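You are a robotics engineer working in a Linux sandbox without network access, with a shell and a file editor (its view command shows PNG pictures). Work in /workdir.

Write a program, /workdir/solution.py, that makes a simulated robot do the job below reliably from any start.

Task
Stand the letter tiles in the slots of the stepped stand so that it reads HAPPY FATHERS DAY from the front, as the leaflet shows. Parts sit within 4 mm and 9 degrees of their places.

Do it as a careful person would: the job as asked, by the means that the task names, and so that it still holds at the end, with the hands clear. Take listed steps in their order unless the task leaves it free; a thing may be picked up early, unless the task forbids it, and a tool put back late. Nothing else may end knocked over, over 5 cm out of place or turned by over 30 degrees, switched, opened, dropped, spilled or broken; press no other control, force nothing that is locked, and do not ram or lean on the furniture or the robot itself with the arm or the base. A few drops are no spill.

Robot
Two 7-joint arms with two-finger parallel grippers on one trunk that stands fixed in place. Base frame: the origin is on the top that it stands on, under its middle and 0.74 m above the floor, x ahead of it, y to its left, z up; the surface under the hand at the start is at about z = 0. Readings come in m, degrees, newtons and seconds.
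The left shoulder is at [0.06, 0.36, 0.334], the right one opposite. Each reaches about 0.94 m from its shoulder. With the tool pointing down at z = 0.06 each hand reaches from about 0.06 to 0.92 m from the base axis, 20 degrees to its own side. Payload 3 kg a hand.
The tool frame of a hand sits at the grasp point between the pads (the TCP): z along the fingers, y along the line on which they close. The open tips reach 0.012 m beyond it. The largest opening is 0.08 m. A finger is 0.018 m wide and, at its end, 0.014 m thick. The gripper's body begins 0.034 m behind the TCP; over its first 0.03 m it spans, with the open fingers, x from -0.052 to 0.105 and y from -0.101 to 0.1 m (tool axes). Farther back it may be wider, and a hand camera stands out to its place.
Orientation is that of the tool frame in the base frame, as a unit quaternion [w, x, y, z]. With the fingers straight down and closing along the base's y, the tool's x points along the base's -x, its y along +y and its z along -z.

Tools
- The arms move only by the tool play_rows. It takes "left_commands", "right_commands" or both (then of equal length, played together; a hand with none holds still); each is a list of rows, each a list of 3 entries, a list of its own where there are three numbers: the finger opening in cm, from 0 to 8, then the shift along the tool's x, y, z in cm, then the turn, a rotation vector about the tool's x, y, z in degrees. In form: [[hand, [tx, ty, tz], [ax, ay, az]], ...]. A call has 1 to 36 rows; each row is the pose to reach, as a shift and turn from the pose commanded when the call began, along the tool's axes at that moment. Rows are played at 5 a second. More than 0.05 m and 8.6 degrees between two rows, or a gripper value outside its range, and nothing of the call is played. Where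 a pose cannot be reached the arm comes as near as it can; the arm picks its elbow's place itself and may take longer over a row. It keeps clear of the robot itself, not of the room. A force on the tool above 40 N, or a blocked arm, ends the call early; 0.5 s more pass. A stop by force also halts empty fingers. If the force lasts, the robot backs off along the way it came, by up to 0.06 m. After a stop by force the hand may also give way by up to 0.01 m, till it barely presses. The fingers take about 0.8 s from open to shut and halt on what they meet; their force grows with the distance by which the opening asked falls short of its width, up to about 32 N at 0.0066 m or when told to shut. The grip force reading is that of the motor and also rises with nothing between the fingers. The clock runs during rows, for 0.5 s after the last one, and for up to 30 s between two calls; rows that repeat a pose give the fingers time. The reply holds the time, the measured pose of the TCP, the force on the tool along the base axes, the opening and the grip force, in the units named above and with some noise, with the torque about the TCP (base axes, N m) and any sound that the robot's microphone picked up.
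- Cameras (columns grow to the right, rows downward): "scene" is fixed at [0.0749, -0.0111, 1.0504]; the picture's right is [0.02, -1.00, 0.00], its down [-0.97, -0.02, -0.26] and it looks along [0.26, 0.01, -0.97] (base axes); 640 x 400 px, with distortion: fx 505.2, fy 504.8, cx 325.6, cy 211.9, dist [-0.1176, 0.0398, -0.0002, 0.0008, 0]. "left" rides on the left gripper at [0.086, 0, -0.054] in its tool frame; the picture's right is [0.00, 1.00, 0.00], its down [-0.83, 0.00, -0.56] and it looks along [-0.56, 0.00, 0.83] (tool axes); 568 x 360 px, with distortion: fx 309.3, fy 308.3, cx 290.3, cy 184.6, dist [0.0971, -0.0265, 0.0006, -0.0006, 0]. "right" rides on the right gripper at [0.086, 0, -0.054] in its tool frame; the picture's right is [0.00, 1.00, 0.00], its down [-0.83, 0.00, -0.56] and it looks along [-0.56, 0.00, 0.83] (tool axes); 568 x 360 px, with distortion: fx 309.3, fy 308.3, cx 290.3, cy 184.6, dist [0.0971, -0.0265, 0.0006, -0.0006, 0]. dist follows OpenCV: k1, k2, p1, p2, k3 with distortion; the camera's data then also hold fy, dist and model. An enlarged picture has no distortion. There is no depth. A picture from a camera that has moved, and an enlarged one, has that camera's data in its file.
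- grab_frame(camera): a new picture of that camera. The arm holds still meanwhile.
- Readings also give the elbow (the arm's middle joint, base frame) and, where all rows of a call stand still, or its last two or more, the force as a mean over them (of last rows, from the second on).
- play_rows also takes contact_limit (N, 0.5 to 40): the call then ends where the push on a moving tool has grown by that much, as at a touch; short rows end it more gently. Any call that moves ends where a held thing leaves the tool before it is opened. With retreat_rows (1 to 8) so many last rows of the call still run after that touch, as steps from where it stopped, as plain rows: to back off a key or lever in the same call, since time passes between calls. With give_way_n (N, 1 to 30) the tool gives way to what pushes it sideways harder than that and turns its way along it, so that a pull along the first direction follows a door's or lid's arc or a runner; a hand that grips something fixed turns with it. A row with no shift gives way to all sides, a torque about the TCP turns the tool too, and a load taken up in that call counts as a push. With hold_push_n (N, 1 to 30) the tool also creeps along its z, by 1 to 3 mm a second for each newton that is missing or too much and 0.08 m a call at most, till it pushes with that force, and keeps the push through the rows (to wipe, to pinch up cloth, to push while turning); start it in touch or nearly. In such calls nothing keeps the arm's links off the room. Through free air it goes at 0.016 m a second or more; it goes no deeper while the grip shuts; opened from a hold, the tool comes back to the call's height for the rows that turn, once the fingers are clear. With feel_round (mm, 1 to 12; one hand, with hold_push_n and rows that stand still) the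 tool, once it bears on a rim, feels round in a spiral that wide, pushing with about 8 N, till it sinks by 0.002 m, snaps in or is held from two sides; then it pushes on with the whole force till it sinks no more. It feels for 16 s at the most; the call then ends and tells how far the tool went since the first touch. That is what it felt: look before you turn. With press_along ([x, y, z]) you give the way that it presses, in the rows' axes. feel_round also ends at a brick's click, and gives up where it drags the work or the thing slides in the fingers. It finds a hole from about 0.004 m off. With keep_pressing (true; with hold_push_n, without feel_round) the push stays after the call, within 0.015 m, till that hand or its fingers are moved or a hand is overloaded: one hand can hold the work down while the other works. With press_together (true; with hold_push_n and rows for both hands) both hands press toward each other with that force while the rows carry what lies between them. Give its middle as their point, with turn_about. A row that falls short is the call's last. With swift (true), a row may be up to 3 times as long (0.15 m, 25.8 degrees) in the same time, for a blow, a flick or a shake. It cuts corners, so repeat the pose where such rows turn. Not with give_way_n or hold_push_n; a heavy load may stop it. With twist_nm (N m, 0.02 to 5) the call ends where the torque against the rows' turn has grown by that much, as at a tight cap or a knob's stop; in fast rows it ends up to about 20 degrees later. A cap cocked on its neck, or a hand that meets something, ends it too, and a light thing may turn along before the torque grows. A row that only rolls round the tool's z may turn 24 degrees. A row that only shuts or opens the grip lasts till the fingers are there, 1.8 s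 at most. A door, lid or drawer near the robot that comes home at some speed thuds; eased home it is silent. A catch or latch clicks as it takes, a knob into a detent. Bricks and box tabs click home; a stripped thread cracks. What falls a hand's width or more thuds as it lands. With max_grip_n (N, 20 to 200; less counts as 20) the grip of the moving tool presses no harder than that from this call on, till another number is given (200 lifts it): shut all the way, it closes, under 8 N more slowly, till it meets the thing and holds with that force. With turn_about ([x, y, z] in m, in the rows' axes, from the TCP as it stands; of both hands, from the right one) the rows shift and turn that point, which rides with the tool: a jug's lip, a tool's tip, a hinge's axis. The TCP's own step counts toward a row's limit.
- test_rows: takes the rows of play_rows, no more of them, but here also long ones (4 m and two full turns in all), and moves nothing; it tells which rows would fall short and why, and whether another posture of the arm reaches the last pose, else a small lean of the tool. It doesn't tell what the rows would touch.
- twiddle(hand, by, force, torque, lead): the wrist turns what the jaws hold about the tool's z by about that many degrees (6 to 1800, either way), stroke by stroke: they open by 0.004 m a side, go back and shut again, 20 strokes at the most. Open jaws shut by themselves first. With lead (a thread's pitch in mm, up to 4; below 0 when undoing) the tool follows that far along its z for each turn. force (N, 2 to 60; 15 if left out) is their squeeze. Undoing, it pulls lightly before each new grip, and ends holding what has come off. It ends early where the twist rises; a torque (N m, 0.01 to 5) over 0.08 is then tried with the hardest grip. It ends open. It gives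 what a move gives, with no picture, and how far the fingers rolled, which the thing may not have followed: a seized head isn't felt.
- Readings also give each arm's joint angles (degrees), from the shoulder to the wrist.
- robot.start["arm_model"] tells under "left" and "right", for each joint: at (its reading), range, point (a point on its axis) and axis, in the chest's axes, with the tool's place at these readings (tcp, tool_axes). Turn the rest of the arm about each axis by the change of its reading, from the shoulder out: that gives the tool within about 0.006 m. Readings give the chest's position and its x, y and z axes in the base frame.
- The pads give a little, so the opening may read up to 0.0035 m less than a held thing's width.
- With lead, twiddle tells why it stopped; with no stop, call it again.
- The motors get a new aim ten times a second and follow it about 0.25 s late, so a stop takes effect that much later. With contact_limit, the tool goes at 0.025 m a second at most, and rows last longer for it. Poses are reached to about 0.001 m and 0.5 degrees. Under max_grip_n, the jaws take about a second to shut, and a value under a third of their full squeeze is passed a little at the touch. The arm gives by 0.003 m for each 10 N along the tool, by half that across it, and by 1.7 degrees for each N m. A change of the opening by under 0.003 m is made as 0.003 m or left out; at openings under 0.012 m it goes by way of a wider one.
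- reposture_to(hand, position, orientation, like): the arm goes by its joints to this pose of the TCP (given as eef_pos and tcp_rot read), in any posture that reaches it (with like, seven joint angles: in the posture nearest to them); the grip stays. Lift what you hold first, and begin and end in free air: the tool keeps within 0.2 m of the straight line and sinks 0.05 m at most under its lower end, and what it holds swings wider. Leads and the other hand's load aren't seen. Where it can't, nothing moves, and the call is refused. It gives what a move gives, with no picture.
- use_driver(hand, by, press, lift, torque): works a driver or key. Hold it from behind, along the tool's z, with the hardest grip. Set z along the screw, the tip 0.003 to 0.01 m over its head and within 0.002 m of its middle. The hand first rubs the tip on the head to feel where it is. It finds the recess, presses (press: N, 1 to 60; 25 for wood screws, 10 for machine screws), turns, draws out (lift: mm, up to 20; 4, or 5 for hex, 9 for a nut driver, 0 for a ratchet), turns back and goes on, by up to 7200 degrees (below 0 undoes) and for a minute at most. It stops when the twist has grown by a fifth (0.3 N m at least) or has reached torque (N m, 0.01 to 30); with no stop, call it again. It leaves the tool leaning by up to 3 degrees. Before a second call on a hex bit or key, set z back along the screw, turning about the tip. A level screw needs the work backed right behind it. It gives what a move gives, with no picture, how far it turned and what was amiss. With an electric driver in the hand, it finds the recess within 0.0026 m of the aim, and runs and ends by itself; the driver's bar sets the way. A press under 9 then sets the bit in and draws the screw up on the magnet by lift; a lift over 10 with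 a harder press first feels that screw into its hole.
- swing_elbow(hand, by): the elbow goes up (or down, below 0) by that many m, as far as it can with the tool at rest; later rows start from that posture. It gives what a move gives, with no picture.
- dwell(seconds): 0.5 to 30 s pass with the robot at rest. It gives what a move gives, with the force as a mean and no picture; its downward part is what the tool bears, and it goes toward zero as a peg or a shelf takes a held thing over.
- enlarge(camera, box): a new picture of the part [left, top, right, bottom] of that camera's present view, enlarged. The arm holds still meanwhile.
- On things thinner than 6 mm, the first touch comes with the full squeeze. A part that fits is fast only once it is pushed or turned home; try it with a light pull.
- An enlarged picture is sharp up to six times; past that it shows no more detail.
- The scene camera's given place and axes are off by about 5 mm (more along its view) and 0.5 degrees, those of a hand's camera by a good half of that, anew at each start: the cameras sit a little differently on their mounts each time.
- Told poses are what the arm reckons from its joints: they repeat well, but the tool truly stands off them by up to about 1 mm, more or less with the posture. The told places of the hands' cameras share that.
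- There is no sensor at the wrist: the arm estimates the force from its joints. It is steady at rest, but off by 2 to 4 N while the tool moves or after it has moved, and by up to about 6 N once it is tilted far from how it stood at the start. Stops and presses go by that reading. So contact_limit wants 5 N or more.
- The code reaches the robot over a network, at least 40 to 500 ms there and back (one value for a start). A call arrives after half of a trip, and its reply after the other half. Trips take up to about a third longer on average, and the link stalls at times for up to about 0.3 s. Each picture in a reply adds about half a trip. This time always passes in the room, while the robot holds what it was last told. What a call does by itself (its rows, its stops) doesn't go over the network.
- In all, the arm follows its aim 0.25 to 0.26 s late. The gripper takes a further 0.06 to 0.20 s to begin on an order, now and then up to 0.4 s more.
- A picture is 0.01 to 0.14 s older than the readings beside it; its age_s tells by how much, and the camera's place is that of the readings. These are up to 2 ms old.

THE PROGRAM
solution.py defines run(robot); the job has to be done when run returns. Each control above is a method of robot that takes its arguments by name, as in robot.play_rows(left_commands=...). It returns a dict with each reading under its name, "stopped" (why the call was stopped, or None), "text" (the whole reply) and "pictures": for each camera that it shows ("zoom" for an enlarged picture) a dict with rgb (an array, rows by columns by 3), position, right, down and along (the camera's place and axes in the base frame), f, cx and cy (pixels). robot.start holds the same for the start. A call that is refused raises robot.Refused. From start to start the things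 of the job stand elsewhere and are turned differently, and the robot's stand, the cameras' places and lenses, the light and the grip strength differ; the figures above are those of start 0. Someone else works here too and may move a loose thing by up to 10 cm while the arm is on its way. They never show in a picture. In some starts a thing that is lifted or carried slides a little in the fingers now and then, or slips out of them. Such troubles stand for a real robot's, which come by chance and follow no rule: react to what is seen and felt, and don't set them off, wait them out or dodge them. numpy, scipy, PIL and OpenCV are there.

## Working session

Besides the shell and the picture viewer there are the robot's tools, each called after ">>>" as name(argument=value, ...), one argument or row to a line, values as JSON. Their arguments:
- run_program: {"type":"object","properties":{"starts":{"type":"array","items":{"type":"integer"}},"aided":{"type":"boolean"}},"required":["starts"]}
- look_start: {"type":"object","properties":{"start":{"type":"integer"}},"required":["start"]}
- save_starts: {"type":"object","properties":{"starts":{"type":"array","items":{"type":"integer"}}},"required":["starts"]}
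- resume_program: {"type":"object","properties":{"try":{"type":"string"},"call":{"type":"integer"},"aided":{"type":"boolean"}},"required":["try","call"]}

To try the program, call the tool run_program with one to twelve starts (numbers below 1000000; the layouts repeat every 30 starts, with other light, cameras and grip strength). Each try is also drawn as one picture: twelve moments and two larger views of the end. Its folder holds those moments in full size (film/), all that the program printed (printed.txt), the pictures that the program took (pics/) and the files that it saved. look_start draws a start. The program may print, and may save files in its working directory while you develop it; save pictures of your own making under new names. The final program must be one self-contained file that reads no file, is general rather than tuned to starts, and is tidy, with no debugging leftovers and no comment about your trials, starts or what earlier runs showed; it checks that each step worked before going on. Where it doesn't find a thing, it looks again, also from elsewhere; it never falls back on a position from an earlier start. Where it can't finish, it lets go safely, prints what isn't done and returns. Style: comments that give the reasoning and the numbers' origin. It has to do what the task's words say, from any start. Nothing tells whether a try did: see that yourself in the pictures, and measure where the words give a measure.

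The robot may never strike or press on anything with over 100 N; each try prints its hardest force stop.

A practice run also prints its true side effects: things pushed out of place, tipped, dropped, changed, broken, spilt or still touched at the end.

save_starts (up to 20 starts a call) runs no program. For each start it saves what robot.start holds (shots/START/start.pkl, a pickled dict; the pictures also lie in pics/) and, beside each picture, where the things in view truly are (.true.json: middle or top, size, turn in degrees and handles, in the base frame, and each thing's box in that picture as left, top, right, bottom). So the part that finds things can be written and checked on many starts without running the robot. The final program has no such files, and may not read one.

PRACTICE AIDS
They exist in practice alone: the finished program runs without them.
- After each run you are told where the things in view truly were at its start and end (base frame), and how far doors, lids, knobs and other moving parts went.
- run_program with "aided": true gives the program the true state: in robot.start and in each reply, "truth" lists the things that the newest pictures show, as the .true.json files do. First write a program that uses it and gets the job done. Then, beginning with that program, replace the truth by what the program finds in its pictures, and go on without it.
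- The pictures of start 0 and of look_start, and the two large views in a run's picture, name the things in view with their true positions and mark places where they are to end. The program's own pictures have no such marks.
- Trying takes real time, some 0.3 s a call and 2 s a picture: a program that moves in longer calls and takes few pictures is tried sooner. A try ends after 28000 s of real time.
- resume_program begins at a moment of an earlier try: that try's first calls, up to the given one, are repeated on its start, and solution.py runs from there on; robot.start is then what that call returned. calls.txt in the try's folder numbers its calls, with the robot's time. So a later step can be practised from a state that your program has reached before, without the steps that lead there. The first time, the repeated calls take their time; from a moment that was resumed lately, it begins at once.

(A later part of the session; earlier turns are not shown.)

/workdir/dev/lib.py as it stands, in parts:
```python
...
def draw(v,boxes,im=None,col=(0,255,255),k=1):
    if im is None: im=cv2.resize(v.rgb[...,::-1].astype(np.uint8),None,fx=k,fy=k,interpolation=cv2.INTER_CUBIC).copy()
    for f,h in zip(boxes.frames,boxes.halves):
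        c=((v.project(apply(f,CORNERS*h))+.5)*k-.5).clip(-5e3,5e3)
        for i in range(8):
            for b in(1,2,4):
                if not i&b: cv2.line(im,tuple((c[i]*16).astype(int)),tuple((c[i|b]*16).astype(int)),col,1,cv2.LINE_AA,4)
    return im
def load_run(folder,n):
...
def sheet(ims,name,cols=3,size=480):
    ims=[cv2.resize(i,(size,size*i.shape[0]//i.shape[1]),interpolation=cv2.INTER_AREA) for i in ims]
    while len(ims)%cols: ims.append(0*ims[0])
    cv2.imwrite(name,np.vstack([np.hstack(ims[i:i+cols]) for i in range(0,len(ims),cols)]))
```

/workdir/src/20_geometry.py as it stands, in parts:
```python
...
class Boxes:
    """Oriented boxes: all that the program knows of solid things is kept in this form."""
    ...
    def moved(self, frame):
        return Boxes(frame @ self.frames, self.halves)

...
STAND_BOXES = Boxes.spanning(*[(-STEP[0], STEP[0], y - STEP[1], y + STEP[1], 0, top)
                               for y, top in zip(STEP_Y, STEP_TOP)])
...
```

```bash
cd /workdir && cat dev/debug.py dev/x_drop.py dev/build.sh dev/sum.sh dev/show.sh dev/brief.sh; cat dev/lib.py; ls runs | tail -20; cat runs/023_start135/printed.txt | head -60
```

```text
# ======================= development logging only (never in the final file) =======================
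import time as _time, traceback as _tb, pickle as _pk
np.set_printoptions(precision=1, suppress=True, linewidth=200)
_LOG = open('log.txt', 'w'); _S = dict(n=0, clock=0, cpu=_time.process_time())
def _log(*a): print('%6.0f' % _S['clock'], *a, file=_LOG, flush=True)
def _d(a, b):
    s = step_of(inverse(a) @ b); return '%s %s' % (s[:3] * 1000, np.degrees(s[3:]))
def _P(T): return '%s z%s y%s' % ((T[:3, 3] * 1000).round(), (T[:3, 2] * 10).round(), (T[:3, 1] * 10).round())
def _wrap(owner, name, after):
    f = getattr(owner, name) if owner else globals()[name]
    def g(*a, **k):
        r = f(*a, **k); after(r, *a, **k); return r
    setattr(owner, name, g) if owner else globals().__setitem__(name, g)
class _Robot:
    def __init__(s, r): s.r = r; s.start = r.start; s.Refused = r.Refused
    def __getattr__(s, name):
        def call(**k):
            try: rep = getattr(s.r, name)(**k)
            except s.Refused as e: _log('  REFUSED', name, e); raise
            _S['clock'] = rep.get('clock', _S['clock']); _S['rep'] = rep
            if rep.get('stopped') or (rep.get('heard') and name == 'play_rows'): _log('  STOP', str(rep.get('stopped')).split('hand): ')[-1].replace('the force on the tool ', '')[:40], rep.get('heard'))
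            if name == 'play_rows' and 'short' in rep['text'] : _log('  SHORT', rep['text'][max(0, rep['text'].find('short') - 80):][:260].replace('\n', ' '))
            if name == 'test_rows' and 'fall short' in rep['text']: _log('  test:', rep['text'][:170].replace('\n', ' '))
            return rep
        return call
def _photo(v, arm):
    _S['n'] += 1; v.n = _S['n']; rep = _S['rep']; _S['truth'] = rep.get('truth')
    _pk.dump(dict(pic=rep['pictures'][arm.side], tool=arm.tool, width=arm.width, load=arm.load.frames, truth=rep.get('truth'), side=arm.side, mount=arm.camera.mount, cast=arm.camera.cast, room=_state(_S['job'].room)), open('v%03d.pkl' % v.n, 'wb'))
def _state(room): return dict(stand=room.stand, racks=(room.racks.frames, room.racks.halves), leaflet=(room.leaflet.frames, room.leaflet.halves), spots=room.spots, unseen=(room.unseen.frames, room.unseen.halves), tiles=[{k: v for k, v in vars(t).items() if k != 'grip_costs'} for t in room.tiles])
_wrap(Arm, 'photo', _photo)
def _play(r, arm, path, **k):
    if not r: _log('  play ended', _d(path[-1], arm.tool), _S['rep'][arm.side + '_contact_force'], _S['rep'][arm.side + '_joint angles'])
_wrap(Arm, 'play', _play)
_wrap(None, 'fit_stand', lambda r, v, g, *a: _log('  stand v%d %.2f' % (v.n, r[1]), _d(g, r[0])))
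def _match(r, ev, seeds, doubt, room, prior=None):
    _S['last'] = r
    if prior is not None: _log('  tile v%d %.2f' % (ev[0].view.n, r[1]), _d(prior, r[0]))
    elif len(room.tiles) == 15: _log('  match', [e.view.n for e in ev], '%.2f' % r[1], _P(r[0]))
    _pk.dump(r[0], open('v%03d_fit.pkl' % ev[0].view.n, 'wb'))
_wrap(None, 'match_tile', _match)
_wrap(None, 'search_tiles', lambda r, v, c, *a, **k: _log('search', c, ['%.2f %s' % (g, (f[:3, 3] * 1000).round()) for f, g in r]))
_wrap(Job, 'calibrate', lambda r, j, top: _log('calibrate', r, _d(np.eye(4), top.camera.mount), _P(j.room.stand), 'yaw %.2f' % yaw_of(j.room.stand[:3, 0])))
def _choose(r, j, slot):
    if r[1] is None: _log('CHOOSE none', slot, r[0] and _P(r[0].tile.frame)); return
    t, arm, (g, place, into) = r[0].tile, j.arm, r[1]; G = GRIPS[g]
    _log('CHOOSE', slot, t.letter, _P(t.frame), 'read' if t.read else '', arm.side, 'xyz'[abs(G[:3, 1]).argmax()], 'lean %.0f' % np.degrees(np.arccos(np.clip(-(t.frame @ G)[2, 2], -1, 1))), 'front' if (G[:3, :3] @ CAMERA_AT)[1] < -.02 else 'blind', 'g%d' % g, 'slot' if into else _P(place))
_wrap(Job, 'choose', _choose)
_wrap(Job, 'inspect', lambda r, j: _log('INSPECT', r))
_wrap(Job, 'claim', lambda r, j, t: _log('  claim', t.letter, t.slot, t.read))
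def _true(f):
    ts = [t for t in _S.get('truth') or [] if 'tile' in t['name']]
    if not ts: return ''
    t = min(ts, key=lambda t: np.linalg.norm(f[:3, 3] - t['centre']))
    return 'err %s tilt %.0f/%s' % (((f[:3, 3] - t['centre']) * 1000).round(), np.degrees(np.arccos(np.clip(f[2, 2], -1, 1))), t['tilt'])
_wrap(Job, 'find', lambda r, j, t: _log('FOUND', t.letter, _P(t.frame), t.read, _true(t.frame)))
_wrap(Job, 'shove', lambda r, j, p: _log('SHOVE', r, _P(p.tile.frame)))
_wrap(Arm, 'feel_round', lambda r, a: _log('  felt round'))
_rel = Job.release
def _release(j, tile, place): _log('  release', _d(place, j.arm.tool @ j.arm.load.frames[0])); return _rel(j, tile, place)
Job.release = _release
_init = Job.__init__
def _ji(s, robot): _init(s, robot); _S['job'] = s
Job.__init__ = _ji
_mi = Mishap.__init__
def _m(s, text): _mi(s, text); _log('MISHAP', text)
Mishap.__init__ = _m
_run = run
def run(robot):
    try: _run(_Robot(robot))
    except Exception: print(_tb.format_exc()[-900:])
    _pk.dump(_state(_S['job'].room), open('room.pkl', 'wb'))
    print('clock %.0f cpu %.0f pics %d' % (_S['clock'], _time.process_time() - _S['cpu'], _S['n']))
_wrap(Job, 'make_way', lambda r, j, p: _log('MAKE_WAY', r[1] and r[0].tile.letter))

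# dev only: let go of some tiles on the way, and once believe the stand elsewhere, to practise the recovery
_R = np.random.default_rng(int(_time.time() * 1e6) % 10000000)
_DROPS = {ORDER[k] for k in _R.choice(15, 3, replace=False)} | {ORDER[_R.choice([9, 10, 11, 14])]}
_SHIFT = {ORDER[_R.integers(15)]}
_ins0, _go0 = Job.insert, Arm.go
def _ins(j, tile, slot):
    if slot in _DROPS: _DROPS.remove(slot); _S['drop'] = True
    elif slot in _SHIFT:
        _SHIFT.remove(slot); a = _R.uniform(0, 360); d = _R.uniform(.01, .08); s = j.room.stand
        j.room.move_stand(pose(turn('z', _R.uniform(-15, 15)) @ s[:3, :3], s[:3, 3] + turn('z', a)[:, 0] * d)); _log('SHIFT', _d(s, j.room.stand))
    return _ins0(j, tile, slot)
def _go(arm, goal, obstacles):
    c = _S.pop('drop', False) and arm.route(arm.aim, goal, obstacles, arm.shape())
    if c:
        path = sweep(arm.side, c[1], c[2], 0.02, 5); k = int(np.clip(_R.uniform(-.2, 1.4), 0, 1) * (len(path) - 1))
        arm.play(np.r_[line(c[0], c[1]), path[:k]]); _log('DROP', k, len(path), _P(arm.tool)); arm.opening = arm.grip + .012
        arm.play(np.r_[path[k:k + 2], path[min(k + 2, len(path) - 1)][None].repeat(2, 0)])
    return _go0(arm, goal, obstacles)
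Job.insert, Arm.go = _ins, _go
#!/bin/sh
# build.sh [final]
cd /workdir; cat src/*.py > solution.py
[ "$1" = final ] || cat dev/debug.py $1 >> solution.py
python3 -c "import ast;ast.parse(open('solution.py').read())"; wc -l solution.py
#!/bin/sh
# one line a start: moves, fallbacks, finds, low grades
for d in runs/$1_*; do awk -v d=$d '/CHOOSE/{c++; if($NF=="slot")s++} /release/{r++} /claim . \(/{k++} /FOUND/{f++} /MISHAP/{m++} /felt round/{fr++} /passed its limit/{h++} /SHOVE/{sh++} /REFUSED/{re++} / tile v/{n++; if($4<0.6)lo++} / stand v/{if($4<0.65)ls++} /test:/{t++} /SHORT/{so++} END{print d,"moves",c,"toslot",s,"finds",f+0,"mishaps",m+0,"round",fr+0,"40N",h+0,"shoves",sh+0,"lowtile",lo+0"/"n,"lowstand",ls+0,"tests",t+0,"short",so+0,"refused",re+0, "t",$1}' $d/log.txt; done
#!/bin/sh
# show.sh run from to : compact log
grep -v -e ' match ' runs/$1/log.txt | awk -v a=${2:-0} -v b=${3:-99999} '$1>=a && $1<=b' | sed 's/hand would fall short: //; s/(1 is at the shoulder)//; s/of the arm reaches the last pose//; s/the force on the tool//; s/  */ /g' | cut -c1-${W:-140} | awk '/test:/{n++; if(n<=2) print; next} {if(n>2) print "   ... " n " tests"; n=0; k=$0; sub(/^ *[0-9]+/,"",k); if(k!=p) print; p=k}'
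#!/bin/sh
# brief.sh run from to : decisions and troubles only
W=${W:-150} sh dev/show.sh $1 $2 $3 | grep -v -e ' stand v' -e 'changed by' -e 'sank and' -e 'play ended' -e 'felt round' -e 'claim . None' -e ' test' -e 'FORCED' -e 'left the tool' -e 'STOP None' | awk '/ tile v/{if($4<0.7) print; next} {print}' | sed 's/\.\([] ]\)/\1/g; s/-0\([] ]\)/0\1/g; s/\[ /[/g; s/ CHOOSE//; s/ lean / /'
import sys,glob,pickle,json,time,os
W='/workdir/'
for f in sorted(glob.glob(W+'src/*.py')):
    exec(compile(open(f).read(),f,'exec'))
np.set_printoptions(precision=3,suppress=True,linewidth=200)
if 'hand_boxes' not in globals():
    def hand_boxes(w):
        h=w/2; sp=[]
        for s in(-1,1): sp+=[(-.011,.011,s*(h-.001),s*(h+.016),-.006,.013),(-.012,.012,s*h,s*(h+.027),-.034,-.006)]
        return Boxes.spanning(*sp)
def tool_of(st,side):
    q=st[side+'_tcp_rot']; return pose(Rotation.from_quat([q[1],q[2],q[3],q[0]]).as_matrix(),st[side+'_eef_pos'])
def load_view(path,side,cam):
    d=pickle.load(open(path,'rb')); t=tool_of(d['st'],side)
    v=View(d['pic'],cam,hand_boxes(d['st'][side+'_grip_width']).moved(t)); v.tool=t; return v
def tpose(t): return pose(turn('z',t['yaw']),t['centre'])
STARTS=(12,20,24,36,53,67)
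STD=[(.25,.218,'H'),(.25,.28,'Y'),(.25,.342,'A'),(.335,.218,'A'),(.335,.28,'H'),(.335,.342,'R'),(.42,.249,'D'),(.42,.311,'P'),(.25,-.208,'F'),(.25,-.27,'P'),(.25,-.332,'S'),(.335,-.239,'T'),(.335,-.301,'A'),(.42,-.239,'E'),(.42,-.301,'Y')]
def lettered(tr):
    tiles=[t for t in tr if 'tile' in t['name']]; P=np.array([t['centre'][:2] for t in tiles]); Q=np.array([q[:2] for q in STD])
    P=P-P.mean(0)+Q.mean(0)
    return [(STD[np.linalg.norm(Q-p,axis=1).argmin()][2],tpose(t)) for p,t in zip(P,tiles)]
def draw(v,boxes,im=None,col=(0,255,255),k=1):
    if im is None: im=cv2.resize(v.rgb[...,::-1].astype(np.uint8),None,fx=k,fy=k,interpolation=cv2.INTER_CUBIC).copy()
    for f,h in zip(boxes.frames,boxes.halves):
        c=((v.project(apply(f,CORNERS*h))+.5)*k-.5).clip(-5e3,5e3)
        for i in range(8):
            for b in(1,2,4):
                if not i&b: cv2.line(im,tuple((c[i]*16).astype(int)),tuple((c[i|b]*16).astype(int)),col,1,cv2.LINE_AA,4)
    return im
def load_run(folder,n):
    d=pickle.load(open(f'{folder}/v{n:03d}.pkl','rb')); cam=Camera(); cam.mount=d['mount']; cam.cast=d['cast']
    v=View(d['pic'],cam,fingers(d['width']-.001,d['width']+.002).moved(d['tool'])); v.tool=d['tool']; v.n=n; v.d=d
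    r=Room(); s=d['room']; r.stand=s['stand']; r.racks=Boxes(*s['racks']); r.leaflet=Boxes(*s['leaflet']); r.spots=s['spots']; r.unseen=Boxes(*s['unseen'])
    for t in s['tiles']:
        k=Tile(t['letter'],t['frame']); k.__dict__.update(t); r.tiles.append(k)
    f=f'{folder}/v{n:03d}_fit.pkl'
    v.fit=pickle.load(open(f,'rb')) if os.path.exists(f) else None
    return v,r
def crop(v,frame,boxes=(),k=6,half=.032,cols=((0,255,255),(255,0,255),(0,255,0))):
    c=v.project(frame[:3,3][None])[0]; r=half*v.focal[0]/np.linalg.norm(v.eye-frame[:3,3]); k=k
    im=cv2.resize(v.rgb[...,::-1].astype(np.uint8),None,fx=k,fy=k,interpolation=cv2.INTER_CUBIC).copy()
    for b,col in zip(boxes,cols): draw(v,b,im,col,k)
    return cv2.getRectSubPix(im,(int(2*r*k),int(2*r*k)),(float(c[0]*k),float(c[1]*k)))
def sheet(ims,name,cols=3,size=480):
    ims=[cv2.resize(i,(size,size*i.shape[0]//i.shape[1]),interpolation=cv2.INTER_AREA) for i in ims]
    while len(ims)%cols: ims.append(0*ims[0])
    cv2.imwrite(name,np.vstack([np.hstack(ims[i:i+cols]) for i in range(0,len(ims),cols)]))
018_start37
018_start42
018_start83
019_start0
020_start0
021_start0
022_start101
022_start103
022_start112
022_start92
022_start94
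022_start95
022_start96
022_start99
023_start123
023_start128
023_start130
023_start134
023_start135
023_start136
HAPPY, letter 1: the tile left the fingers
HAPPY, letter 5: the tile left the fingers
HAPPY, letter 5: the Y isn't where it was
DAY, letter 1: the tile left the fingers
FATHERS, letter 6: no arm can look at that place
DAY, letter 2: the tile left the fingers
Not in place: D of DAY
clock 3159 cpu 735 pics 253
```

```bash
cd /workdir && sh dev/brief.sh 023_start135 0 99999 | cut -c1-170 | head -150
```

```text
 32 calibrate True [-1.6 -1.2 -1.5] [0.2 -0.2 0.1] [337 -1 0] z[0 0 10] y[-8 6 0] yaw 52.61
 68 calibrate True [1.4 -0.8 -0.9] [-0.3 -0.2 -0.2] [337 -1 0] z[0 0 10] y[-8 6 0] yaw 52.52
 76 search Y ['0.92 [251 280 27]', '0.91 [420 -301 27]']
 76 search T ['0.78 [335 -239 27]']
 76 search S ['0.85 [250 -331 27]']
 76 search R ['0.90 [335 342 27]']
 76 search P ['0.87 [250 -270 27]', '0.84 [420 311 27]']
 76 search H ['0.88 [251 218 27]', '0.83 [335 280 27]']
 76 search F ['0.90 [251 -208 27]']
 76 search E ['0.92 [420 -239 27]']
 76 search D ['0.93 [421 249 27]']
 76 search A ['0.92 [251 342 27]', '0.89 [335 218 27]', '0.83 [335 -301 27]']
 105 (0, 0) H [251 218 27] z[0 0 10] y[10 0 0] right x 20 front g317 slot
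 131 DROP 30 37 [256 8 169] z[2 -2 -10] y[-9 -4 -1]
 132 MISHAP the tile left the fingers
 150 search H ['0.95 [291 26 94]']
 172 search H ['0.91 [291 26 94]']
 172 FOUND H [291 26 94] z[9 4 0] y[-4 9 0] True err [1 0 0] tilt 90/90
 195 (0, 0) H [291 26 94] z[9 4 0] y[-4 9 0] read left y 45 blind g799 slot
 218 tile v24 0.39 [0.5 -0.2 -1.2] [0 0 0]
 245 release [-12.4 -0.2 -0.3] [0 0 0.2]
 248 tile v26 0.59 [0 0.4 -9.5] [1 0 0]
 248 (0, 0) H [392 -128 16] z[9 5 0] y[-5 9 0] read left y 45 blind g395 slot
 290 release [-0.2 0.1 1.5] [-0.1 0 -0.1]
 293 claim H (0, 0) True
 293 (0, 2) P [250 -270 27] z[0 0 10] y[10 0 0] left x 0 blind g331 slot
 332 release [-0.2 0.3 0.4] [-0.1 0.1 0 ]
 347 claim P (0, 2) True
 361 (0, 4) Y [251 280 27] z[0 0 10] y[10 0 0] right x 10 front g313 slot
 384 DROP 16 33 [302 186 168] z[0 -1 -10] y[-9 4 0]
 385 MISHAP the tile left the fingers
 401 search Y ['0.89 [276 163 4]', '0.42 [508 91 130]']
 450 search Y ['0.90 [276 162 4]']
 450 FOUND Y [276 162 4] z[-10 0 0] y[0 0 10] False err [0 0 0] tilt 90/90
 450 none (0, 4) [276 162 4] z[-10 0 0] y[0 0 10]
 450 MAKE_WAY None
 494 SHOVE True [227 112 4] z[-10 0 0] y[0 0 10]
 508 search Y ['0.95 [227 113 4]']
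 556 search Y ['0.96 [227 112 4]']
 556 FOUND Y [227 112 4] z[-10 0 0] y[0 0 10] False err [1 0 0] tilt 90/90
 556 (0, 4) Y [227 112 4] z[-10 0 0] y[0 0 10] right x 0 blind g134 [520 -303 4] z[5 -9 0] y[0 0 10]
 604 tile v50 0.55 [0.8 -0.7 -0.6] [-1.9 -0.2 0 ]
 609 release [-0.4 -0.2 -0.2] [-0.2 -0.1 -0.2]
 612 (0, 4) Y [520 -304 4] z[5 -9 0] y[0 0 10] right x 30 blind g167 slot
 654 release [0.2 0.2 0.5] [0.1 -0.1 -0.1]
 680 (0, 4) Y [356 86 88] z[0 0 -10] y[-8 6 0] read left x 58 front g105 [400 -123 4] z[-5 9 0] y[0 0 -10]
 725 release [-0.2 -0.1 -0.3] [0 -0.1 -0.1]
 742 tile v60 0.29 [-0.2 -0.1 -2 ] [0 0.2 -0.7]
 744 INSPECT False
 764 search H ['0.99 [257 -44 89]']
 788 search H ['0.92 [257 -44 89]']
 788 FOUND H [257 -44 89] z[-6 -7 3] y[-8 6 0] True err [1 0 0] tilt 70/70
 788 (0, 0) H [257 -44 89] z[-6 -7 3] y[-8 6 0] read left y 40 blind g782 slot
 828 release [0.7 0 0.2] [0 -0.1 0.2]
 831 claim H (0, 0) True
 851 (0, 4) Y [400 -123 4] z[-5 9 0] y[0 0 -10] read right x 30 front g40 slot
 864 tile v72 0.00 [0 0 0] [0 0 0]
 864 MISHAP the Y isn't where it was
 884 search Y ['1.00 [468 -56 0]']
 922 search Y ['0.95 [467 -57 4]']
 922 FOUND Y [467 -57 4] z[-6 8 0] y[0 0 -10] True err [0 0 0] tilt 90/90
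 922 (0, 4) Y [467 -57 4] z[-6 8 0] y[0 0 -10] read right x 30 front g41 slot
 1044 release [0.3 0.4 0.1] [-0.2 0.1 0 ]
 1064 (0, 4) Y [399 -124 4] z[9 5 0] y[0 0 -10] read left x 30 front g41 slot
 1197 release [-0.1 0.3 0.1] [-0.2 0.1 0.1]
 1200 (0, 4) Y [400 -124 4] z[9 5 0] y[0 0 -10] read left x 30 blind g101 slot
 1241 tile v102 0.62 [-0.2 -0.9 -5.4] [-5 0.2 -0.1]
 1271 release [-0.3 0.7 0.7] [0 0.1 -0.1]
 1296 (0, 4) Y [403 -122 4] z[9 5 0] y[0 0 -10] read right x 30 blind g101 slot
 1343 release [-0.1 0.1 0.3] [-0.1 0 -0.1]
 1346 claim Y (0, 4) True
 1352 (0, 1) A [251 342 27] z[0 0 10] y[10 0 0] right x 0 blind g330 slot
 1402 release [-0.2 -0.1 8.1] [0.1 0.2 0.2]
 1412 claim A (0, 1) True
 1412 (0, 3) P [420 311 27] z[0 0 10] y[10 0 0] read right y 0 blind g752 slot
 1442 tile v118 0.64 [0 0 2.7] [-0.1 0 0 ]
 1445 release [-0.1 -0.2 0.4] [-0.1 -0.1 0.2]
 1448 claim P (0, 3) True
 1464 (1, 0) F [251 -208 27] z[0 0 10] y[10 0 0] left x 10 front g313 slot
 1502 release [0 -0.1 0.4] [0.1 -0.1 -0.1]
 1505 claim F (1, 0) True
 1515 (1, 2) T [335 -239 27] z[0 0 10] y[10 0 0] read left x 0 front g309 slot
 1555 release [0.4 0.2 0.2] [-0.2 0.6 0.2]
 1558 claim T (1, 2) True
 1568 (1, 4) E [420 -239 27] z[0 0 10] y[10 0 0] read left x 0 front g309 slot
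 1608 release [-0.3 0.1 0.4] [-0.2 0.2 -0.1]
 1611 claim E (1, 4) True
 1622 (1, 6) S [250 -331 27] z[0 0 10] y[10 0 0] left x 0 blind g331 slot
 1661 release [-0.4 -0.1 0.1] [0 0.2 0.2]
 1671 claim S (1, 6) True
 1687 (1, 1) A [335 218 27] z[0 0 10] y[10 0 0] read right y 10 blind g755 slot
 1724 release [0 0.1 0.6] [0 -0.3 0.2]
 1727 claim A (1, 1) True
 1727 (1, 3) H [335 280 27] z[0 0 10] y[10 0 0] read right y 0 blind g752 slot
 1766 release [0.2 -0.2 2.2] [-0.2 0 -0.1]
 1769 claim H (1, 3) True
 1769 (1, 5) R [335 342 27] z[0 0 10] y[10 0 0] read right y 0 blind g749 slot
 1807 release [-0.3 0.3 0.3] [0.1 -0.3 0.1]
 1810 claim R (1, 5) True
 1810 (2, 0) D [421 249 27] z[0 0 10] y[10 0 0] read right x 0 front g309 slot
 1837 DROP 7 29 [405 173 166] z[0 0 -10] y[-6 8 0]
 1838 MISHAP the tile left the fingers
 1857 search D ['0.95 [403 162 22]', '0.57 [371 28 72]']
 1888 search D []
 1923 search D ['0.52 [367 26 61]']
 1923 FOUND D [367 26 61] z[0 0 10] y[8 -6 0] False err [1 0 0] tilt 0/0
 1923 none (2, 0) [367 26 61] z[0 0 10] y[8 -6 0]
 1923 MAKE_WAY R
 1989 release [0.4 0.4 0 ] [0.2 0.3 0.2]
 2015 search D ['0.39 [403 162 22]']
 2052 search D []
 2081 search D ['0.49 [366 26 61]', '0.45 [403 162 22]']
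 2118 search D []
 2174 search D ['0.31 [323 54 100]']
 2206 search D []
 2222 search D ['0.74 [403 162 22]', '0.40 [488 486 106]']
 2258 search D []
 2310 search D ['0.42 [48 285 4]']
 2325 MISHAP no arm can look at that place
 2338 search D ['0.40 [312 28 89]', '0.40 [321 98 94]']
 2370 search D []
 2404 search D ['0.51 [308 21 100]', '0.50 [367 26 61]']
 2433 search D []
 2475 search D ['0.52 [326 48 99]', '0.35 [361 21 72]']
 2506 search D []
 2555 search D ['0.93 [402 162 22]', '0.38 [524 535 16]']
 2591 search D ['0.61 [396 145 -4]']
 2591 FOUND D [396 145 -4] z[7 -6 3] y[6 8 1] False err [-6 -17 -26] tilt 71/0
 2591 none (2, 0) [396 145 -4] z[7 -6 3] y[6 8 1]
 2591 MAKE_WAY None
 2591 SHOVE False [396 145 -4] z[7 -6 3] y[6 8 1]
 2591 none (2, 0) [396 145 -4] z[7 -6 3] y[6 8 1]
 2591 MAKE_WAY None
 2591 SHOVE False [396 145 -4] z[7 -6 3] y[6 8 1]
 2591 none (2, 0) [396 145 -4] z[7 -6 3] y[6 8 1]
 2591 MAKE_WAY None
 2591 SHOVE False [396 145 -4] z[7 -6 3] y[6 8 1]
 2632 (1, 5) R [460 -84 22] z[0 0 10] y[5 -9 0] read left y 0 blind g752 slot
 2668 release [-0.1 -0.5 0.2] [-0.1 -0.2 -0.2]
 2671 claim R (1, 5) True
 2671 (2, 2) Y [420 -301 27] z[0 0 10] y[10 0 0] read left x 10 front g311 slot
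 2692 SHIFT [-29.5 21.8 0 ] [0 0 1]
 2738 tile v229 0.68 [0.3 0.1 0.1] [0.1 0.1 0 ]
 2762 tile v230 0.54 [-0.4 2.1 2.8] [2.1 -0.2 0.1]
 2774 tile v231 0.50 [0.1 0 0.8] [0 -0.2 0.1]
 2793 release [0.7 -5.7 1 ] [0 0.5 -0.5]
 2795 claim Y (2, 2) True
 2795 (2, 1) A [335 -301 27] z[0 0 10] y[10 0 0] read left x 0 front g308 slot
 2827 DROP 34 44 [368 -94 173] z[0 0 -10] y[2 -10 0]
 2829 MISHAP the tile left the fingers
```

```bash
cd /workdir && awk '$1>=1837 && $1<=1923' runs/023_start135/log.txt | cut -c1-150; sh dev/show.sh 023_start135 922 1200 | cut -c1-150
```

```text
  1837 DROP 7 29 [405. 173. 166.] z[ -0.  -0. -10.] y[-6.  8. -0.]
  1838   STOP None thud
  1838 MISHAP the tile left the fingers
  1842   stand v150 0.90 [0.4 0.5 0. ] [0.  0.  0.1]
  1857   match [151, 152] 0.95 [403. 162.  22.] z[  0.   0. -10.] y[8. 6. 0.]
  1857   match [151, 152] 0.17 [413. 158.  51.] z[ 3. -5.  8.] y[-6. -8. -3.]
  1857   match [151, 152] 0.95 [403. 162.  22.] z[-0.  0. 10.] y[-8. -6.  0.]
  1857   match [152, 151] 0.57 [371.  28.  72.] z[  0.  -0. -10.] y[ 8. -6.  0.]
  1857   match [152, 151] 0.22 [375.  37.  80.] z[  1.  -1. -10.] y[-8.  6. -2.]
  1857   match [152, 151] 0.38 [375.  34.  72.] z[ -0.   0. -10.] y[-9.  5. -0.]
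  1857   match [152, 151] 0.12 [529. 126.   4.] z[ -0. -10.   0.] y[ -0.  -0. -10.]
  1857   match [152, 151] 0.13 [530. 120.   1.] z[ -0. -10.  -0.] y[ -1.   0. -10.]
  1857   match [152, 151] 0.12 [529. 126.   4.] z[ -0. -10.  -0.] y[ -0.   0. -10.]
  1857   match [152, 151] 0.11 [528. 122.   4.] z[ -0. -10.   0.] y[ -0.  -0. -10.]
  1857   match [152, 151] 0.10 [529. 138.   3.] z[  1. -10.  -3.] y[ -0.   3. -10.]
  1857   match [152, 151] 0.11 [529. 139.   4.] z[ -0. -10.   0.] y[  0.   0. -10.]
  1857   match [152, 151] 0.56 [371.  28.  72.] z[  0.  -0. -10.] y[ 8. -6.  0.]
  1857   match [152, 151] 0.44 [374.  24. 126.] z[-1. -4.  9.] y[ 8. -6. -2.]
  1857   match [152, 151] 0.58 [371.  28.  72.] z[ 0.  0. 10.] y[ 8. -6.  0.]
  1857   match [152, 151] 0.07 [527.  50.   4.] z[ -0. -10.   0.] y[ -0.  -0. -10.]
  1857   match [152, 151] 0.23 [512.  81.  96.] z[ 1. -9. -4.] y[ 9.  3. -3.]
  1857   match [152, 151] 0.05 [524.  80.  16.] z[ -1. -10.  -0.] y[10. -1.  0.]
  1857 search D ['0.95 [403. 162.  22.]', '0.57 [371.  28.  72.]']
  1888   match [154, 153, 155] 0.25 [403. 162.  22.] z[  0.   0. -10.] y[8. 6. 0.]
  1888   match [154, 153, 155] 0.31 [403. 162.  23.] z[ 0.  0. 10.] y[ 8.  6. -0.]
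  1888   match [154, 153, 155] 0.25 [403. 162.  22.] z[-0. -0. 10.] y[ 8.  6. -0.]
  1888   match [155, 154, 153] 0.25 [403. 162.  22.] z[ 0.  0. 10.] y[-8. -6.  0.]
  1888   match [155, 154, 153] 0.31 [403. 162.  23.] z[ 0.  0. 10.] y[-8. -6.  0.]
  1888   match [155, 154, 153] 0.25 [403. 162.  22.] z[-0.  0. 10.] y[-8. -6. -0.]
  1888   match [154, 155, 153] 0.25 [403. 162.  22.] z[  0.   0. -10.] y[8. 6. 0.]
  1888   match [154, 155, 153] 0.28 [404. 162.  23.] z[  0.   0. -10.] y[8. 6. 1.]
  1888   match [154, 155, 153] 0.25 [403. 162.  22.] z[  0.   0. -10.] y[8. 6. 0.]
  1888   match [155, 153, 154] 0.25 [403. 162.  22.] z[  0.   0. -10.] y[8. 6. 0.]
  1888   match [155, 153, 154] 0.28 [404. 162.  23.] z[  0.   0. -10.] y[8. 6. 1.]
  1888   match [155, 153, 154] 0.25 [403. 162.  22.] z[ -0.  -0. -10.] y[8. 6. 0.]
  1888   match [154, 155, 153] 0.50 [384. 138.   4.] z[-6.  8.  0.] y[ -0.   0. -10.]
  1888   match [154, 155, 153] 0.43 [385. 141.   6.] z[-6.  8.  1.] y[  0.   1. -10.]
  1888   match [154, 155, 153] 0.00 [388. 151.  82.] z[-6.  8. -0.] y[ -0.  -0. -10.]
  1888 search D []
  1923   match [157, 158, 156] 0.52 [367.  26.  61.] z[  0.  -0. -10.] y[ 8. -6.  0.]
  1923   match [157, 158, 156] 0.49 [367.  26.  62.] z[  0.  -0. -10.] y[ 8. -6.  0.]
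  1923   match [157, 158, 156] 0.52 [367.  26.  61.] z[  0.  -0. -10.] y[ 8. -6. -0.]
  1923   match [156, 157, 158] 0.47 [391.  58.  61.] z[  0.  -0. -10.] y[ 8. -6.  0.]
  1923   match [156, 157, 158] 0.16 [369.  32.  79.] z[ -1.  -1. -10.] y[ 8. -6. -0.]
  1923   match [156, 157, 158] 0.20 [368.  29.  72.] z[ -0.   0. -10.] y[ 8. -6. -0.]
  1923   match [157, 158, 156] 0.14 [344.   1.  72.] z[  0.  -0. -10.] y[ 8. -6.  0.]
  1923   match [157, 158, 156] 0.24 [344.  -0.  71.] z[  0.  -0. -10.] y[ 8. -6.  0.]
  1923   match [157, 158, 156] 0.15 [344.   1.  72.] z[ -0.   0. -10.] y[ 8. -6. -0.]
  1923   match [157, 156, 158] 0.38 [331.  53.  89.] z[  0.  -0. -10.] y[ 8. -6.  0.]
  1923   match [157, 156, 158] 0.39 [331.  53.  90.] z[  0.  -0. -10.] y[ 8. -6.  0.]
  1923   match [157, 156, 158] 0.38 [331.  53.  89.] z[  0.   0. -10.] y[ 8. -6. -0.]
  1923   match [157, 158, 156] 0.52 [367.  26.  61.] z[  0.  -0. -10.] y[ 8. -6.  0.]
  1923   match [157, 158, 156] 0.49 [367.  26.  62.] z[  0.  -0. -10.] y[ 8. -6.  0.]
  1923   match [157, 158, 156] 0.52 [367.  26.  61.] z[ -0.   0. -10.] y[ 8. -6. -0.]
  1923 search D ['0.52 [367.  26.  61.]']
  1923 FOUND D [367.  26.  61.] z[-0.  0. 10.] y[ 8. -6.  0.] False err [ 1. -0.  0.] tilt 0/0
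  1923   claim D None False
  1923 CHOOSE none (2, 0) [367.  26.  61.] z[-0.  0. 10.] y[ 8. -6.  0.]
  1923 MAKE_WAY R
 922 search Y ['0.95 [467. -57. 4.]']
 922 FOUND Y [467. -57. 4.] z[-6. 8. 0.] y[ -0. 0. -10.] True err [0. 0. 0.] tilt 90/90
 922 claim Y None True
 922 CHOOSE (0, 4) Y [467. -57. 4.] z[-6. 8. 0.] y[ -0. 0. -10.] read right x lean 30 front g41 slot
 943 tile v79 1.00 [0.2 0. 0.4] [ 0. -0.1 0. ]
 959 tile v80 0.98 [0.8 0.8 0.4] [-0. 0.1 0. ]
 959 stand v80 0.50 [ 0. -0.3 -0.2] [-0. -0. 0.1]
 959 stand v80 0.05 [ 0. -0. -0.] [-0. -0. 0.]
 970 stand v81 1.00 [0.4 0.4 0. ] [ 0. 0. -0.2]
 979 tile v82 0.98 [-0.2 -0.1 0. ] [ 0.1 0. -0.1]
 979 stand v82 0.50 [ 0. -0.3 -0.2] [-0. -0. 0.]
 979 stand v82 0.05 [-0. 0.5 0.3] [ 0. -0. 0.1]
 986 stand v83 1.00 [0.6 0.3 0. ] [ 0. 0. -0.]
 994 tile v84 1.00 [-1. 0.5 0.2] [-0. -0. -0.]
 994 stand v84 0.50 [-0. 0.2 0.1] [ 0. -0. 0.3]
 994 stand v84 0.05 [-0. -0.3 -0.2] [-0. 0. -0.]
 1002 stand v85 1.00 [0.4 0.4 0. ] [ 0. 0. -0.1]
 1010 tile v86 1.00 [ 1.3 -0.4 -0.3] [ 0.2 0. -0. ]
 1010 stand v86 0.45 [-0. -0.4 -0.2] [-0. 0. -0.]
 1010 stand v86 0.05 [-0. 0.4 0.2] [ 0. -0. 0.1]
 1018 stand v87 0.99 [0.1 0.5 0. ] [ 0. 0. -0.]
 1040 tile v88 1.00 [-0.6 -0.4 -0.2] [-0.4 0.1 0. ]
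 1044 release [0.3 0.4 0.1] [-0.2 0.1 -0. ]
 1047 tile v89 1.00 [ 0.1 0. -0.7] [ 0. 0. -0.]
 1047 claim Y None True
 1064 CHOOSE (0, 4) Y [ 399. -124. 4.] z[9. 5. 0.] y[ 0. 0. -10.] read left x lean 30 front g41 slot
 1074 tile v90 0.93 [-0.1 0. -0.3] [ 0. -0. 0.]
 1096 tile v91 1.00 [ 0.3 0.2 -0.7] [-0.3 0. -0. ]
 1096 stand v91 0.50 [-0. -1.3 -0.7] [-0. 0. -0.2]
 1096 stand v91 0.10 [-0. 0.2 0.1] [ 0. -0. 0.1]
 1109 stand v92 1.00 [-0.5 0.2 0. ] [ 0. 0. -0.2]
 1120 tile v93 1.00 [-0.6 0. -0. ] [0.2 0.1 0. ]
 1120 stand v93 0.50 [-0. -0.5 -0.3] [-0. 0. -0.]
 1120 stand v93 0.10 [-0. -0.2 -0.1] [-0. 0. -0.]
 1130 stand v94 1.00 [0.3 0.3 0. ] [0. 0. 0.2]
 1140 tile v95 0.87 [ 0.3 2.4 -2.8] [1.8 0. 0. ]
 1140 stand v95 0.50 [ 0. -0.6 -0.3] [-0. -0. 0.]
 1140 stand v95 0.15 [-0. 0.4 0.3] [ 0. -0. 0.2]
 1150 stand v96 1.00 [0.2 0.5 0. ] [0. 0. 0.2]
 1160 tile v97 1.00 [0.2 0.7 0.1] [ 2.9 -0. 0. ]
 1160 stand v97 0.55 [-0.6 -0.2 -0.3] [-0. 0. -0.1]
 1160 stand v97 0.05 [0. 0.1 0.1] [ 0. -0. 0.]
 1169 stand v98 0.92 [0.6 0.3 0. ] [0. 0. 0.2]
 1193 tile v99 1.00 [-0.5 2.1 -2.9] [ 1.9 0. -0. ]
 1197 release [-0.1 0.3 0.1] [-0.2 0.1 0.1]
 1200 tile v100 1.00 [ 0.2 0. -0.2] [ 0. 0.4 -0. ]
 1200 claim Y None True
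 1200 CHOOSE (0, 4) Y [ 400. -124. 4.] z[9. 5. 0.] y[ 0. 0. -10.] read left x lean 30 blind g101 slot
```

```bash
cd /workdir && cat > /tmp/v1.py <<'E'
exec(open('/workdir/dev/lib.py').read())
F='runs/023_start135'
ims=[]
for n in (151,152,153,154,155,80):
    v,r=load_run(F,n); im=draw(v,Boxes()) if n!=80 else draw(v,STAND_BOXES.moved(r.stand))
    ims.append(im)
sheet(ims,'/tmp/a.png',3,568)
E
python3 /tmp/v1.py
```

```text
(no output)
```

View /tmp/a.png

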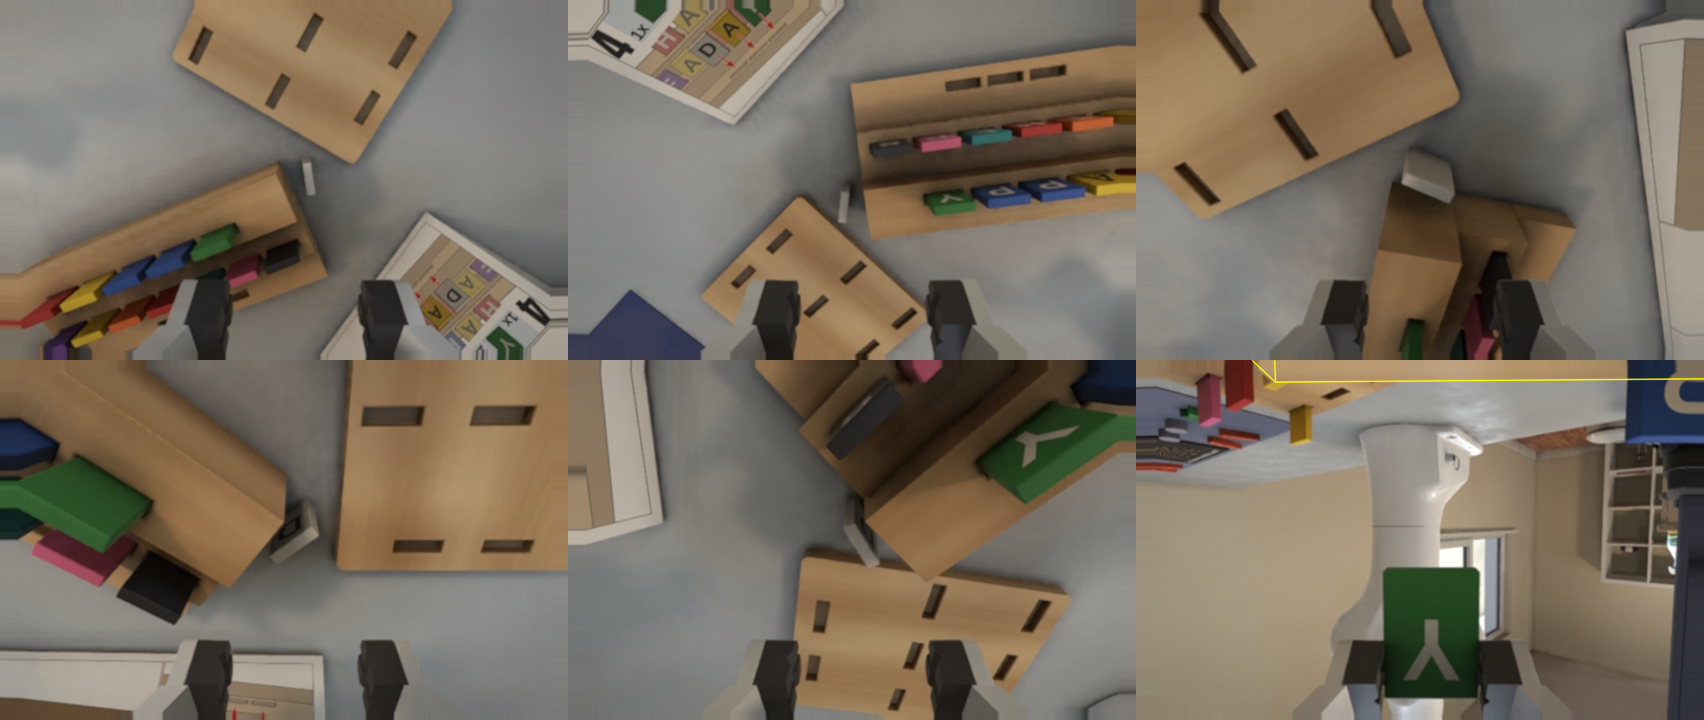

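```bash
cd /workdir && for s in 123 128; do echo == $s; sh dev/brief.sh 023_start$s 90 99999 | grep -v -e 'claim' -e release | cut -c1-130 | awk '{ if ($0 ~ / slot$/) {printf "%s %s%s %s %s %s/%s%s;", $1,$2,$3,$4,$(NF-5),$(NF-4),$(NF-3),substr($(NF-2),1,1); s=1} else { if(s) print ""; s=0; print} }'; echo; done
```

```text
== 123
 110 DROP 26 42 [306 -70 169] z[1 2 -10] y[10 0 1]
 112 MISHAP the tile left the fingers
 128 search H ['0.99 [443 -50 4]', '0.49 [436 -60 22]']
 164 search H ['0.88 [444 -50 3]']
 164 FOUND H [444 -50 3] z[-10 2 0] y[0 0 -10] True err [1 0 -1] tilt 90/90
 189 (0, 0) H [444 -50 3] z[-10 2 0] y[0 0 -10] read right x 1 front g67 [540 -410 4] z[0 -10 0] y[0 0 -10]
230 (0,0) H right x/45f;301 (0,2) P left x/0b;358 (0,4) Y right y/20b;
 375 SHIFT [64.9 -38.2 0.2] [0 0 11.5]
409 (0,1) A right y/30b;479 (0,3) P left y/10b;513 (1,0) F left x/0b;562 (1,2) T left x/10f;
 590 DROP 33 34 [360 -131 168] z[-1 -1 -10] y[6 -8 0]
 591 MISHAP the tile left the fingers
 607 search T ['0.64 [354 -21 26]']
 641 search T ['0.85 [354 -22 25]']
 641 FOUND T [354 -22 25] z[9 4 0] y[0 0 -10] True err [1 -1 -1] tilt 90/90
667 (1,2) T right x/45f;
 701 tile v64 0.63 [-0.4 0 -1.7] [0 0.2 0 ]
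723 (1,4) E left x/0f;780 (1,6) S right y/45b;
 790 MISHAP the S needs another grip
806 (1,6) S right y/45b;
 838 DROP 37 60 [262 -155 435] z[2 -1 -10] y[-6 8 -2]
 840 MISHAP the tile left the fingers
 854 search S ['0.99 [80 -195 4]']
 909 search S ['0.66 [84 -192 4]']
 909 FOUND S [84 -192 4] z[-8 6 0] y[-1 -2 -10] False err [4 2 0] tilt 91/90
 909 (1, 6) S [84 -192 4] z[-8 6 0] y[-1 -2 -10] left z 20 front g974 [440 10 4] z[-5 -9 0] y[0 0 -10]
 962 tile v79 0.30 [0.9 3.1 -0.3] [0.6 -0.3 0.8]
 962 tile v79 0.49 [-6.2 3.2 0.2] [0.3 -0.4 -10.5]
 985 (1, 6) S [441 9 4] z[0 -10 0] y[0 0 10] right z 0 blind g1101 [500 -350 4] z[5 -9 0] y[0 0 10]
 1011 MISHAP the tile left the fingers
 1027 search S ['0.93 [460 -361 4]']
 1062 search S ['0.92 [461 -361 4]']
 1062 FOUND S [461 -361 4] z[-2 -10 0] y[0 0 -10] True err [0 -1 0] tilt 90/90
 1062 (1, 6) S [461 -361 4] z[-2 -10 0] y[0 0 -10] read right z 0 front g969 [540 -410 4] z[0 -10 0] y[0 0 -10
 1122 INSPECT True
1122 (1,6) S right x/45f;1205 (1,1) A left y/10b;1256 (1,3) H right y/10b;1292 (1,5) R right y/10b;
 1314 MISHAP the tile left the fingers
 1328 search R ['0.91 [478 189 4]', '0.57 [415 189 110]']
 1370 search R ['0.91 [479 190 4]']
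 1370 FOUND R [479 190 4] z[-9 -5 0] y[0 0 -10] True err [1 -1 0] tilt 90/90
 1370 (1, 5) R [479 190 4] z[-9 -5 0] y[0 0 -10] read right x 10 front g74 [500 -350 4] z[5 -9 0] y[0 0 -10]
 1406 MISHAP the tile left the fingers
 1427 search R ['1.00 [503 -347 4]']
 1462 search R ['0.96 [502 -346 4]']
 1462 FOUND R [502 -346 4] z[2 -10 0] y[0 0 -10] True err [-1 -1 0] tilt 90/90
 1462 (1, 5) R [502 -346 4] z[2 -10 0] y[0 0 -10] read right x 30 blind g101 [500 -350 22] z[0 0 10] y[0 10 0]
1517 (1,5) R right y/10b;1574 (2,0) D left x/0f;1624 (2,2) Y right x/0f;1679 (2,1) A left x/20f;
 1699 DROP 8 38 [344 -332 176] z[2 0 -10] y[5 9 1]
 1700 MISHAP the tile left the fingers
 1716 search A ['0.95 [315 -270 4]']
 1752 search A ['0.94 [315 -269 11]']
 1752 FOUND A [315 -269 11] z[1 -9 4] y[0 4 9] False err [1 -1 -1] tilt 68/112
 1776 (2, 1) A [315 -269 11] z[1 -9 4] y[0 4 9] left x 23 front g176 [380 50 22] z[0 0 10] y[5 9 0]
1850 (2,1) A right x/0f;
 1855 MISHAP the A needs another grip
 1857 (2, 1) A [380 49 22] z[0 0 -10] y[5 9 0] read right y 30 blind g415 [500 -350 16] z[0 10 0] y[-10 0 0]
 1913 (2, 1) A [500 -350 16] z[0 10 0] y[-10 0 0] read right z 0 front g881 [540 -410 16] z[0 -10 0] y[10 0 0]
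 1974 (2, 1) A [540 -410 16] z[0 -10 0] y[10 0 0] read right y 30 blind g811 [380 50 22] z[0 0 10] y[10 0 0]
 2021 tile v152 0.50 [0.2 0.2 -0.1] [0 0.1 0 ]
 2053 INSPECT True
2076 (2,1) A left x/0b;
 2136 INSPECT True

== 128
118 (0,0) H right x/0f;
 126 MISHAP the H needs another grip
128 (0,0) H right x/0b;189 (0,2) P left x/20f;238 (0,4) Y right x/0b;288 (0,1) A right x/0b;
 314 DROP 7 17 [290 266 175] z[0 0 -10] y[3 -10 0]
 316 MISHAP the tile left the fingers
 345 search A ['1.00 [237 190 4]']
 399 search A ['0.93 [238 190 3]']
 399 FOUND A [238 190 3] z[-4 -9 0] y[0 0 10] False err [0 0 -1] tilt 90/90
 416 (0, 1) A [238 190 3] z[-4 -9 0] y[0 0 10] right z 10 blind g1179 [500 -259 4] z[0 -10 0] y[0 0 10]
 468 (0, 1) A [500 -259 4] z[0 -10 0] y[0 0 10] right x 30 blind g167 [180 -39 22] z[0 0 10] y[0 10 0]
548 (0,1) A left y/10b;
 606 (0, 1) A [348 87 89] z[0 0 -10] y[8 6 0] read right y 60 blind g677 [180 -39 16] z[0 -10 0] y[-10 0 0]
 646 tile v49 0.25 [0.3 0.8 0.2] [0.1 0 0 ]
 646 tile v49 0.45 [-0.5 0.8 2.1] [0.1 -1.4 0.1]
683 (0,1) A left y/30b;
 724 tile v52 0.59 [0.1 -1.2 -1.5] [0.2 0.3 -0.2]
 731 tile v53 0.52 [0 0 0.1] [0 0 -0.2]
745 (0,3) P left y/0b;797 (1,0) F right x/20f;848 (1,2) T left x/10f;887 (1,4) E left x/0f;
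 910 DROP 5 10 [389 -96 167] z[0 0 -10] y[-3 10 0]
 912 MISHAP the tile left the fingers
 930 search E ['0.98 [388 -95 44]']
 960 search E ['0.95 [388 -95 44]']
 960 FOUND E [388 -95 44] z[0 0 10] y[10 3 0] True err [0 1 0] tilt 0/0
989 (1,4) E right x/0f;1036 (1,6) S left x/0b;1087 (1,1) A left y/20b;1140 (1,3) H right y/0b;1179 (1,5) R right y/10b;
 1199 SHIFT [27.2 -23.8 0 ] [0 0 6.4]
1225 (2,0) D right x/0f;1281 (2,2) Y left x/0f;
 1304 DROP 5 13 [381 -166 167] z[0 0 -10] y[-2 10 0]
 1306 MISHAP the tile left the fingers
 1323 search Y ['0.95 [374 -153 36]', '0.33 [489 -53 4]']
 1355 search Y ['0.95 [374 -153 36]']
 1355 FOUND Y [374 -153 36] z[0 0 10] y[10 3 0] True err [-1 1 0] tilt 0/0
1384 (2,2) Y right x/10f;1427 (2,1) A right x/0f;
 1451 DROP 13 14 [300 19 173] z[0 0 -10] y[-5 8 0]
 1453 MISHAP the tile left the fingers
 1470 search A ['1.00 [292 -102 4]']
 1517 search A ['0.88 [293 -101 4]']
 1517 FOUND A [293 -101 4] z[-1 -10 0] y[0 0 10] False err [0 0 0] tilt 90/90
 1540 (2, 1) A [293 -101 4] z[-1 -10 0] y[0 0 10] left x 0 blind g200 [180 -39 4] z[0 -10 0] y[0 0 10]
 1587 (2, 1) A [180 -38 4] z[0 -10 0] y[0 0 10] left x 30 blind g167 [180 -39 22] z[0 0 10] y[5 -9 0]
1653 (2,1) A left x/0f;
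 1670 MISHAP the A needs another grip
 1672 (2, 1) A [180 -39 22] z[0 0 -10] y[5 -9 0] read left x 0 front g287 [260 -79 22] z[0 0 -10] y[-9 -5 0]
 1723 (2, 1) A [260 -80 22] z[0 0 -10] y[-9 -5 0] read left y 60 blind g681 [180 -39 16] z[0 10 0] y[10 0 0]
 1778 tile v129 0.50 [-0.4 -0.3 0 ] [0 0 0]
 1804 tile v132 0.56 [1.5 0.4 -0.7] [-3.6 2.9 -2.2]
 1804 INSPECT True
 1823 (2, 1) A [180 -40 16] z[0 10 0] y[10 0 0] read right y 30 blind g584 [500 -259 22] z[0 0 10] y[10 0 0]
1913 (2,1) A left x/10b;
 1973 INSPECT True
```

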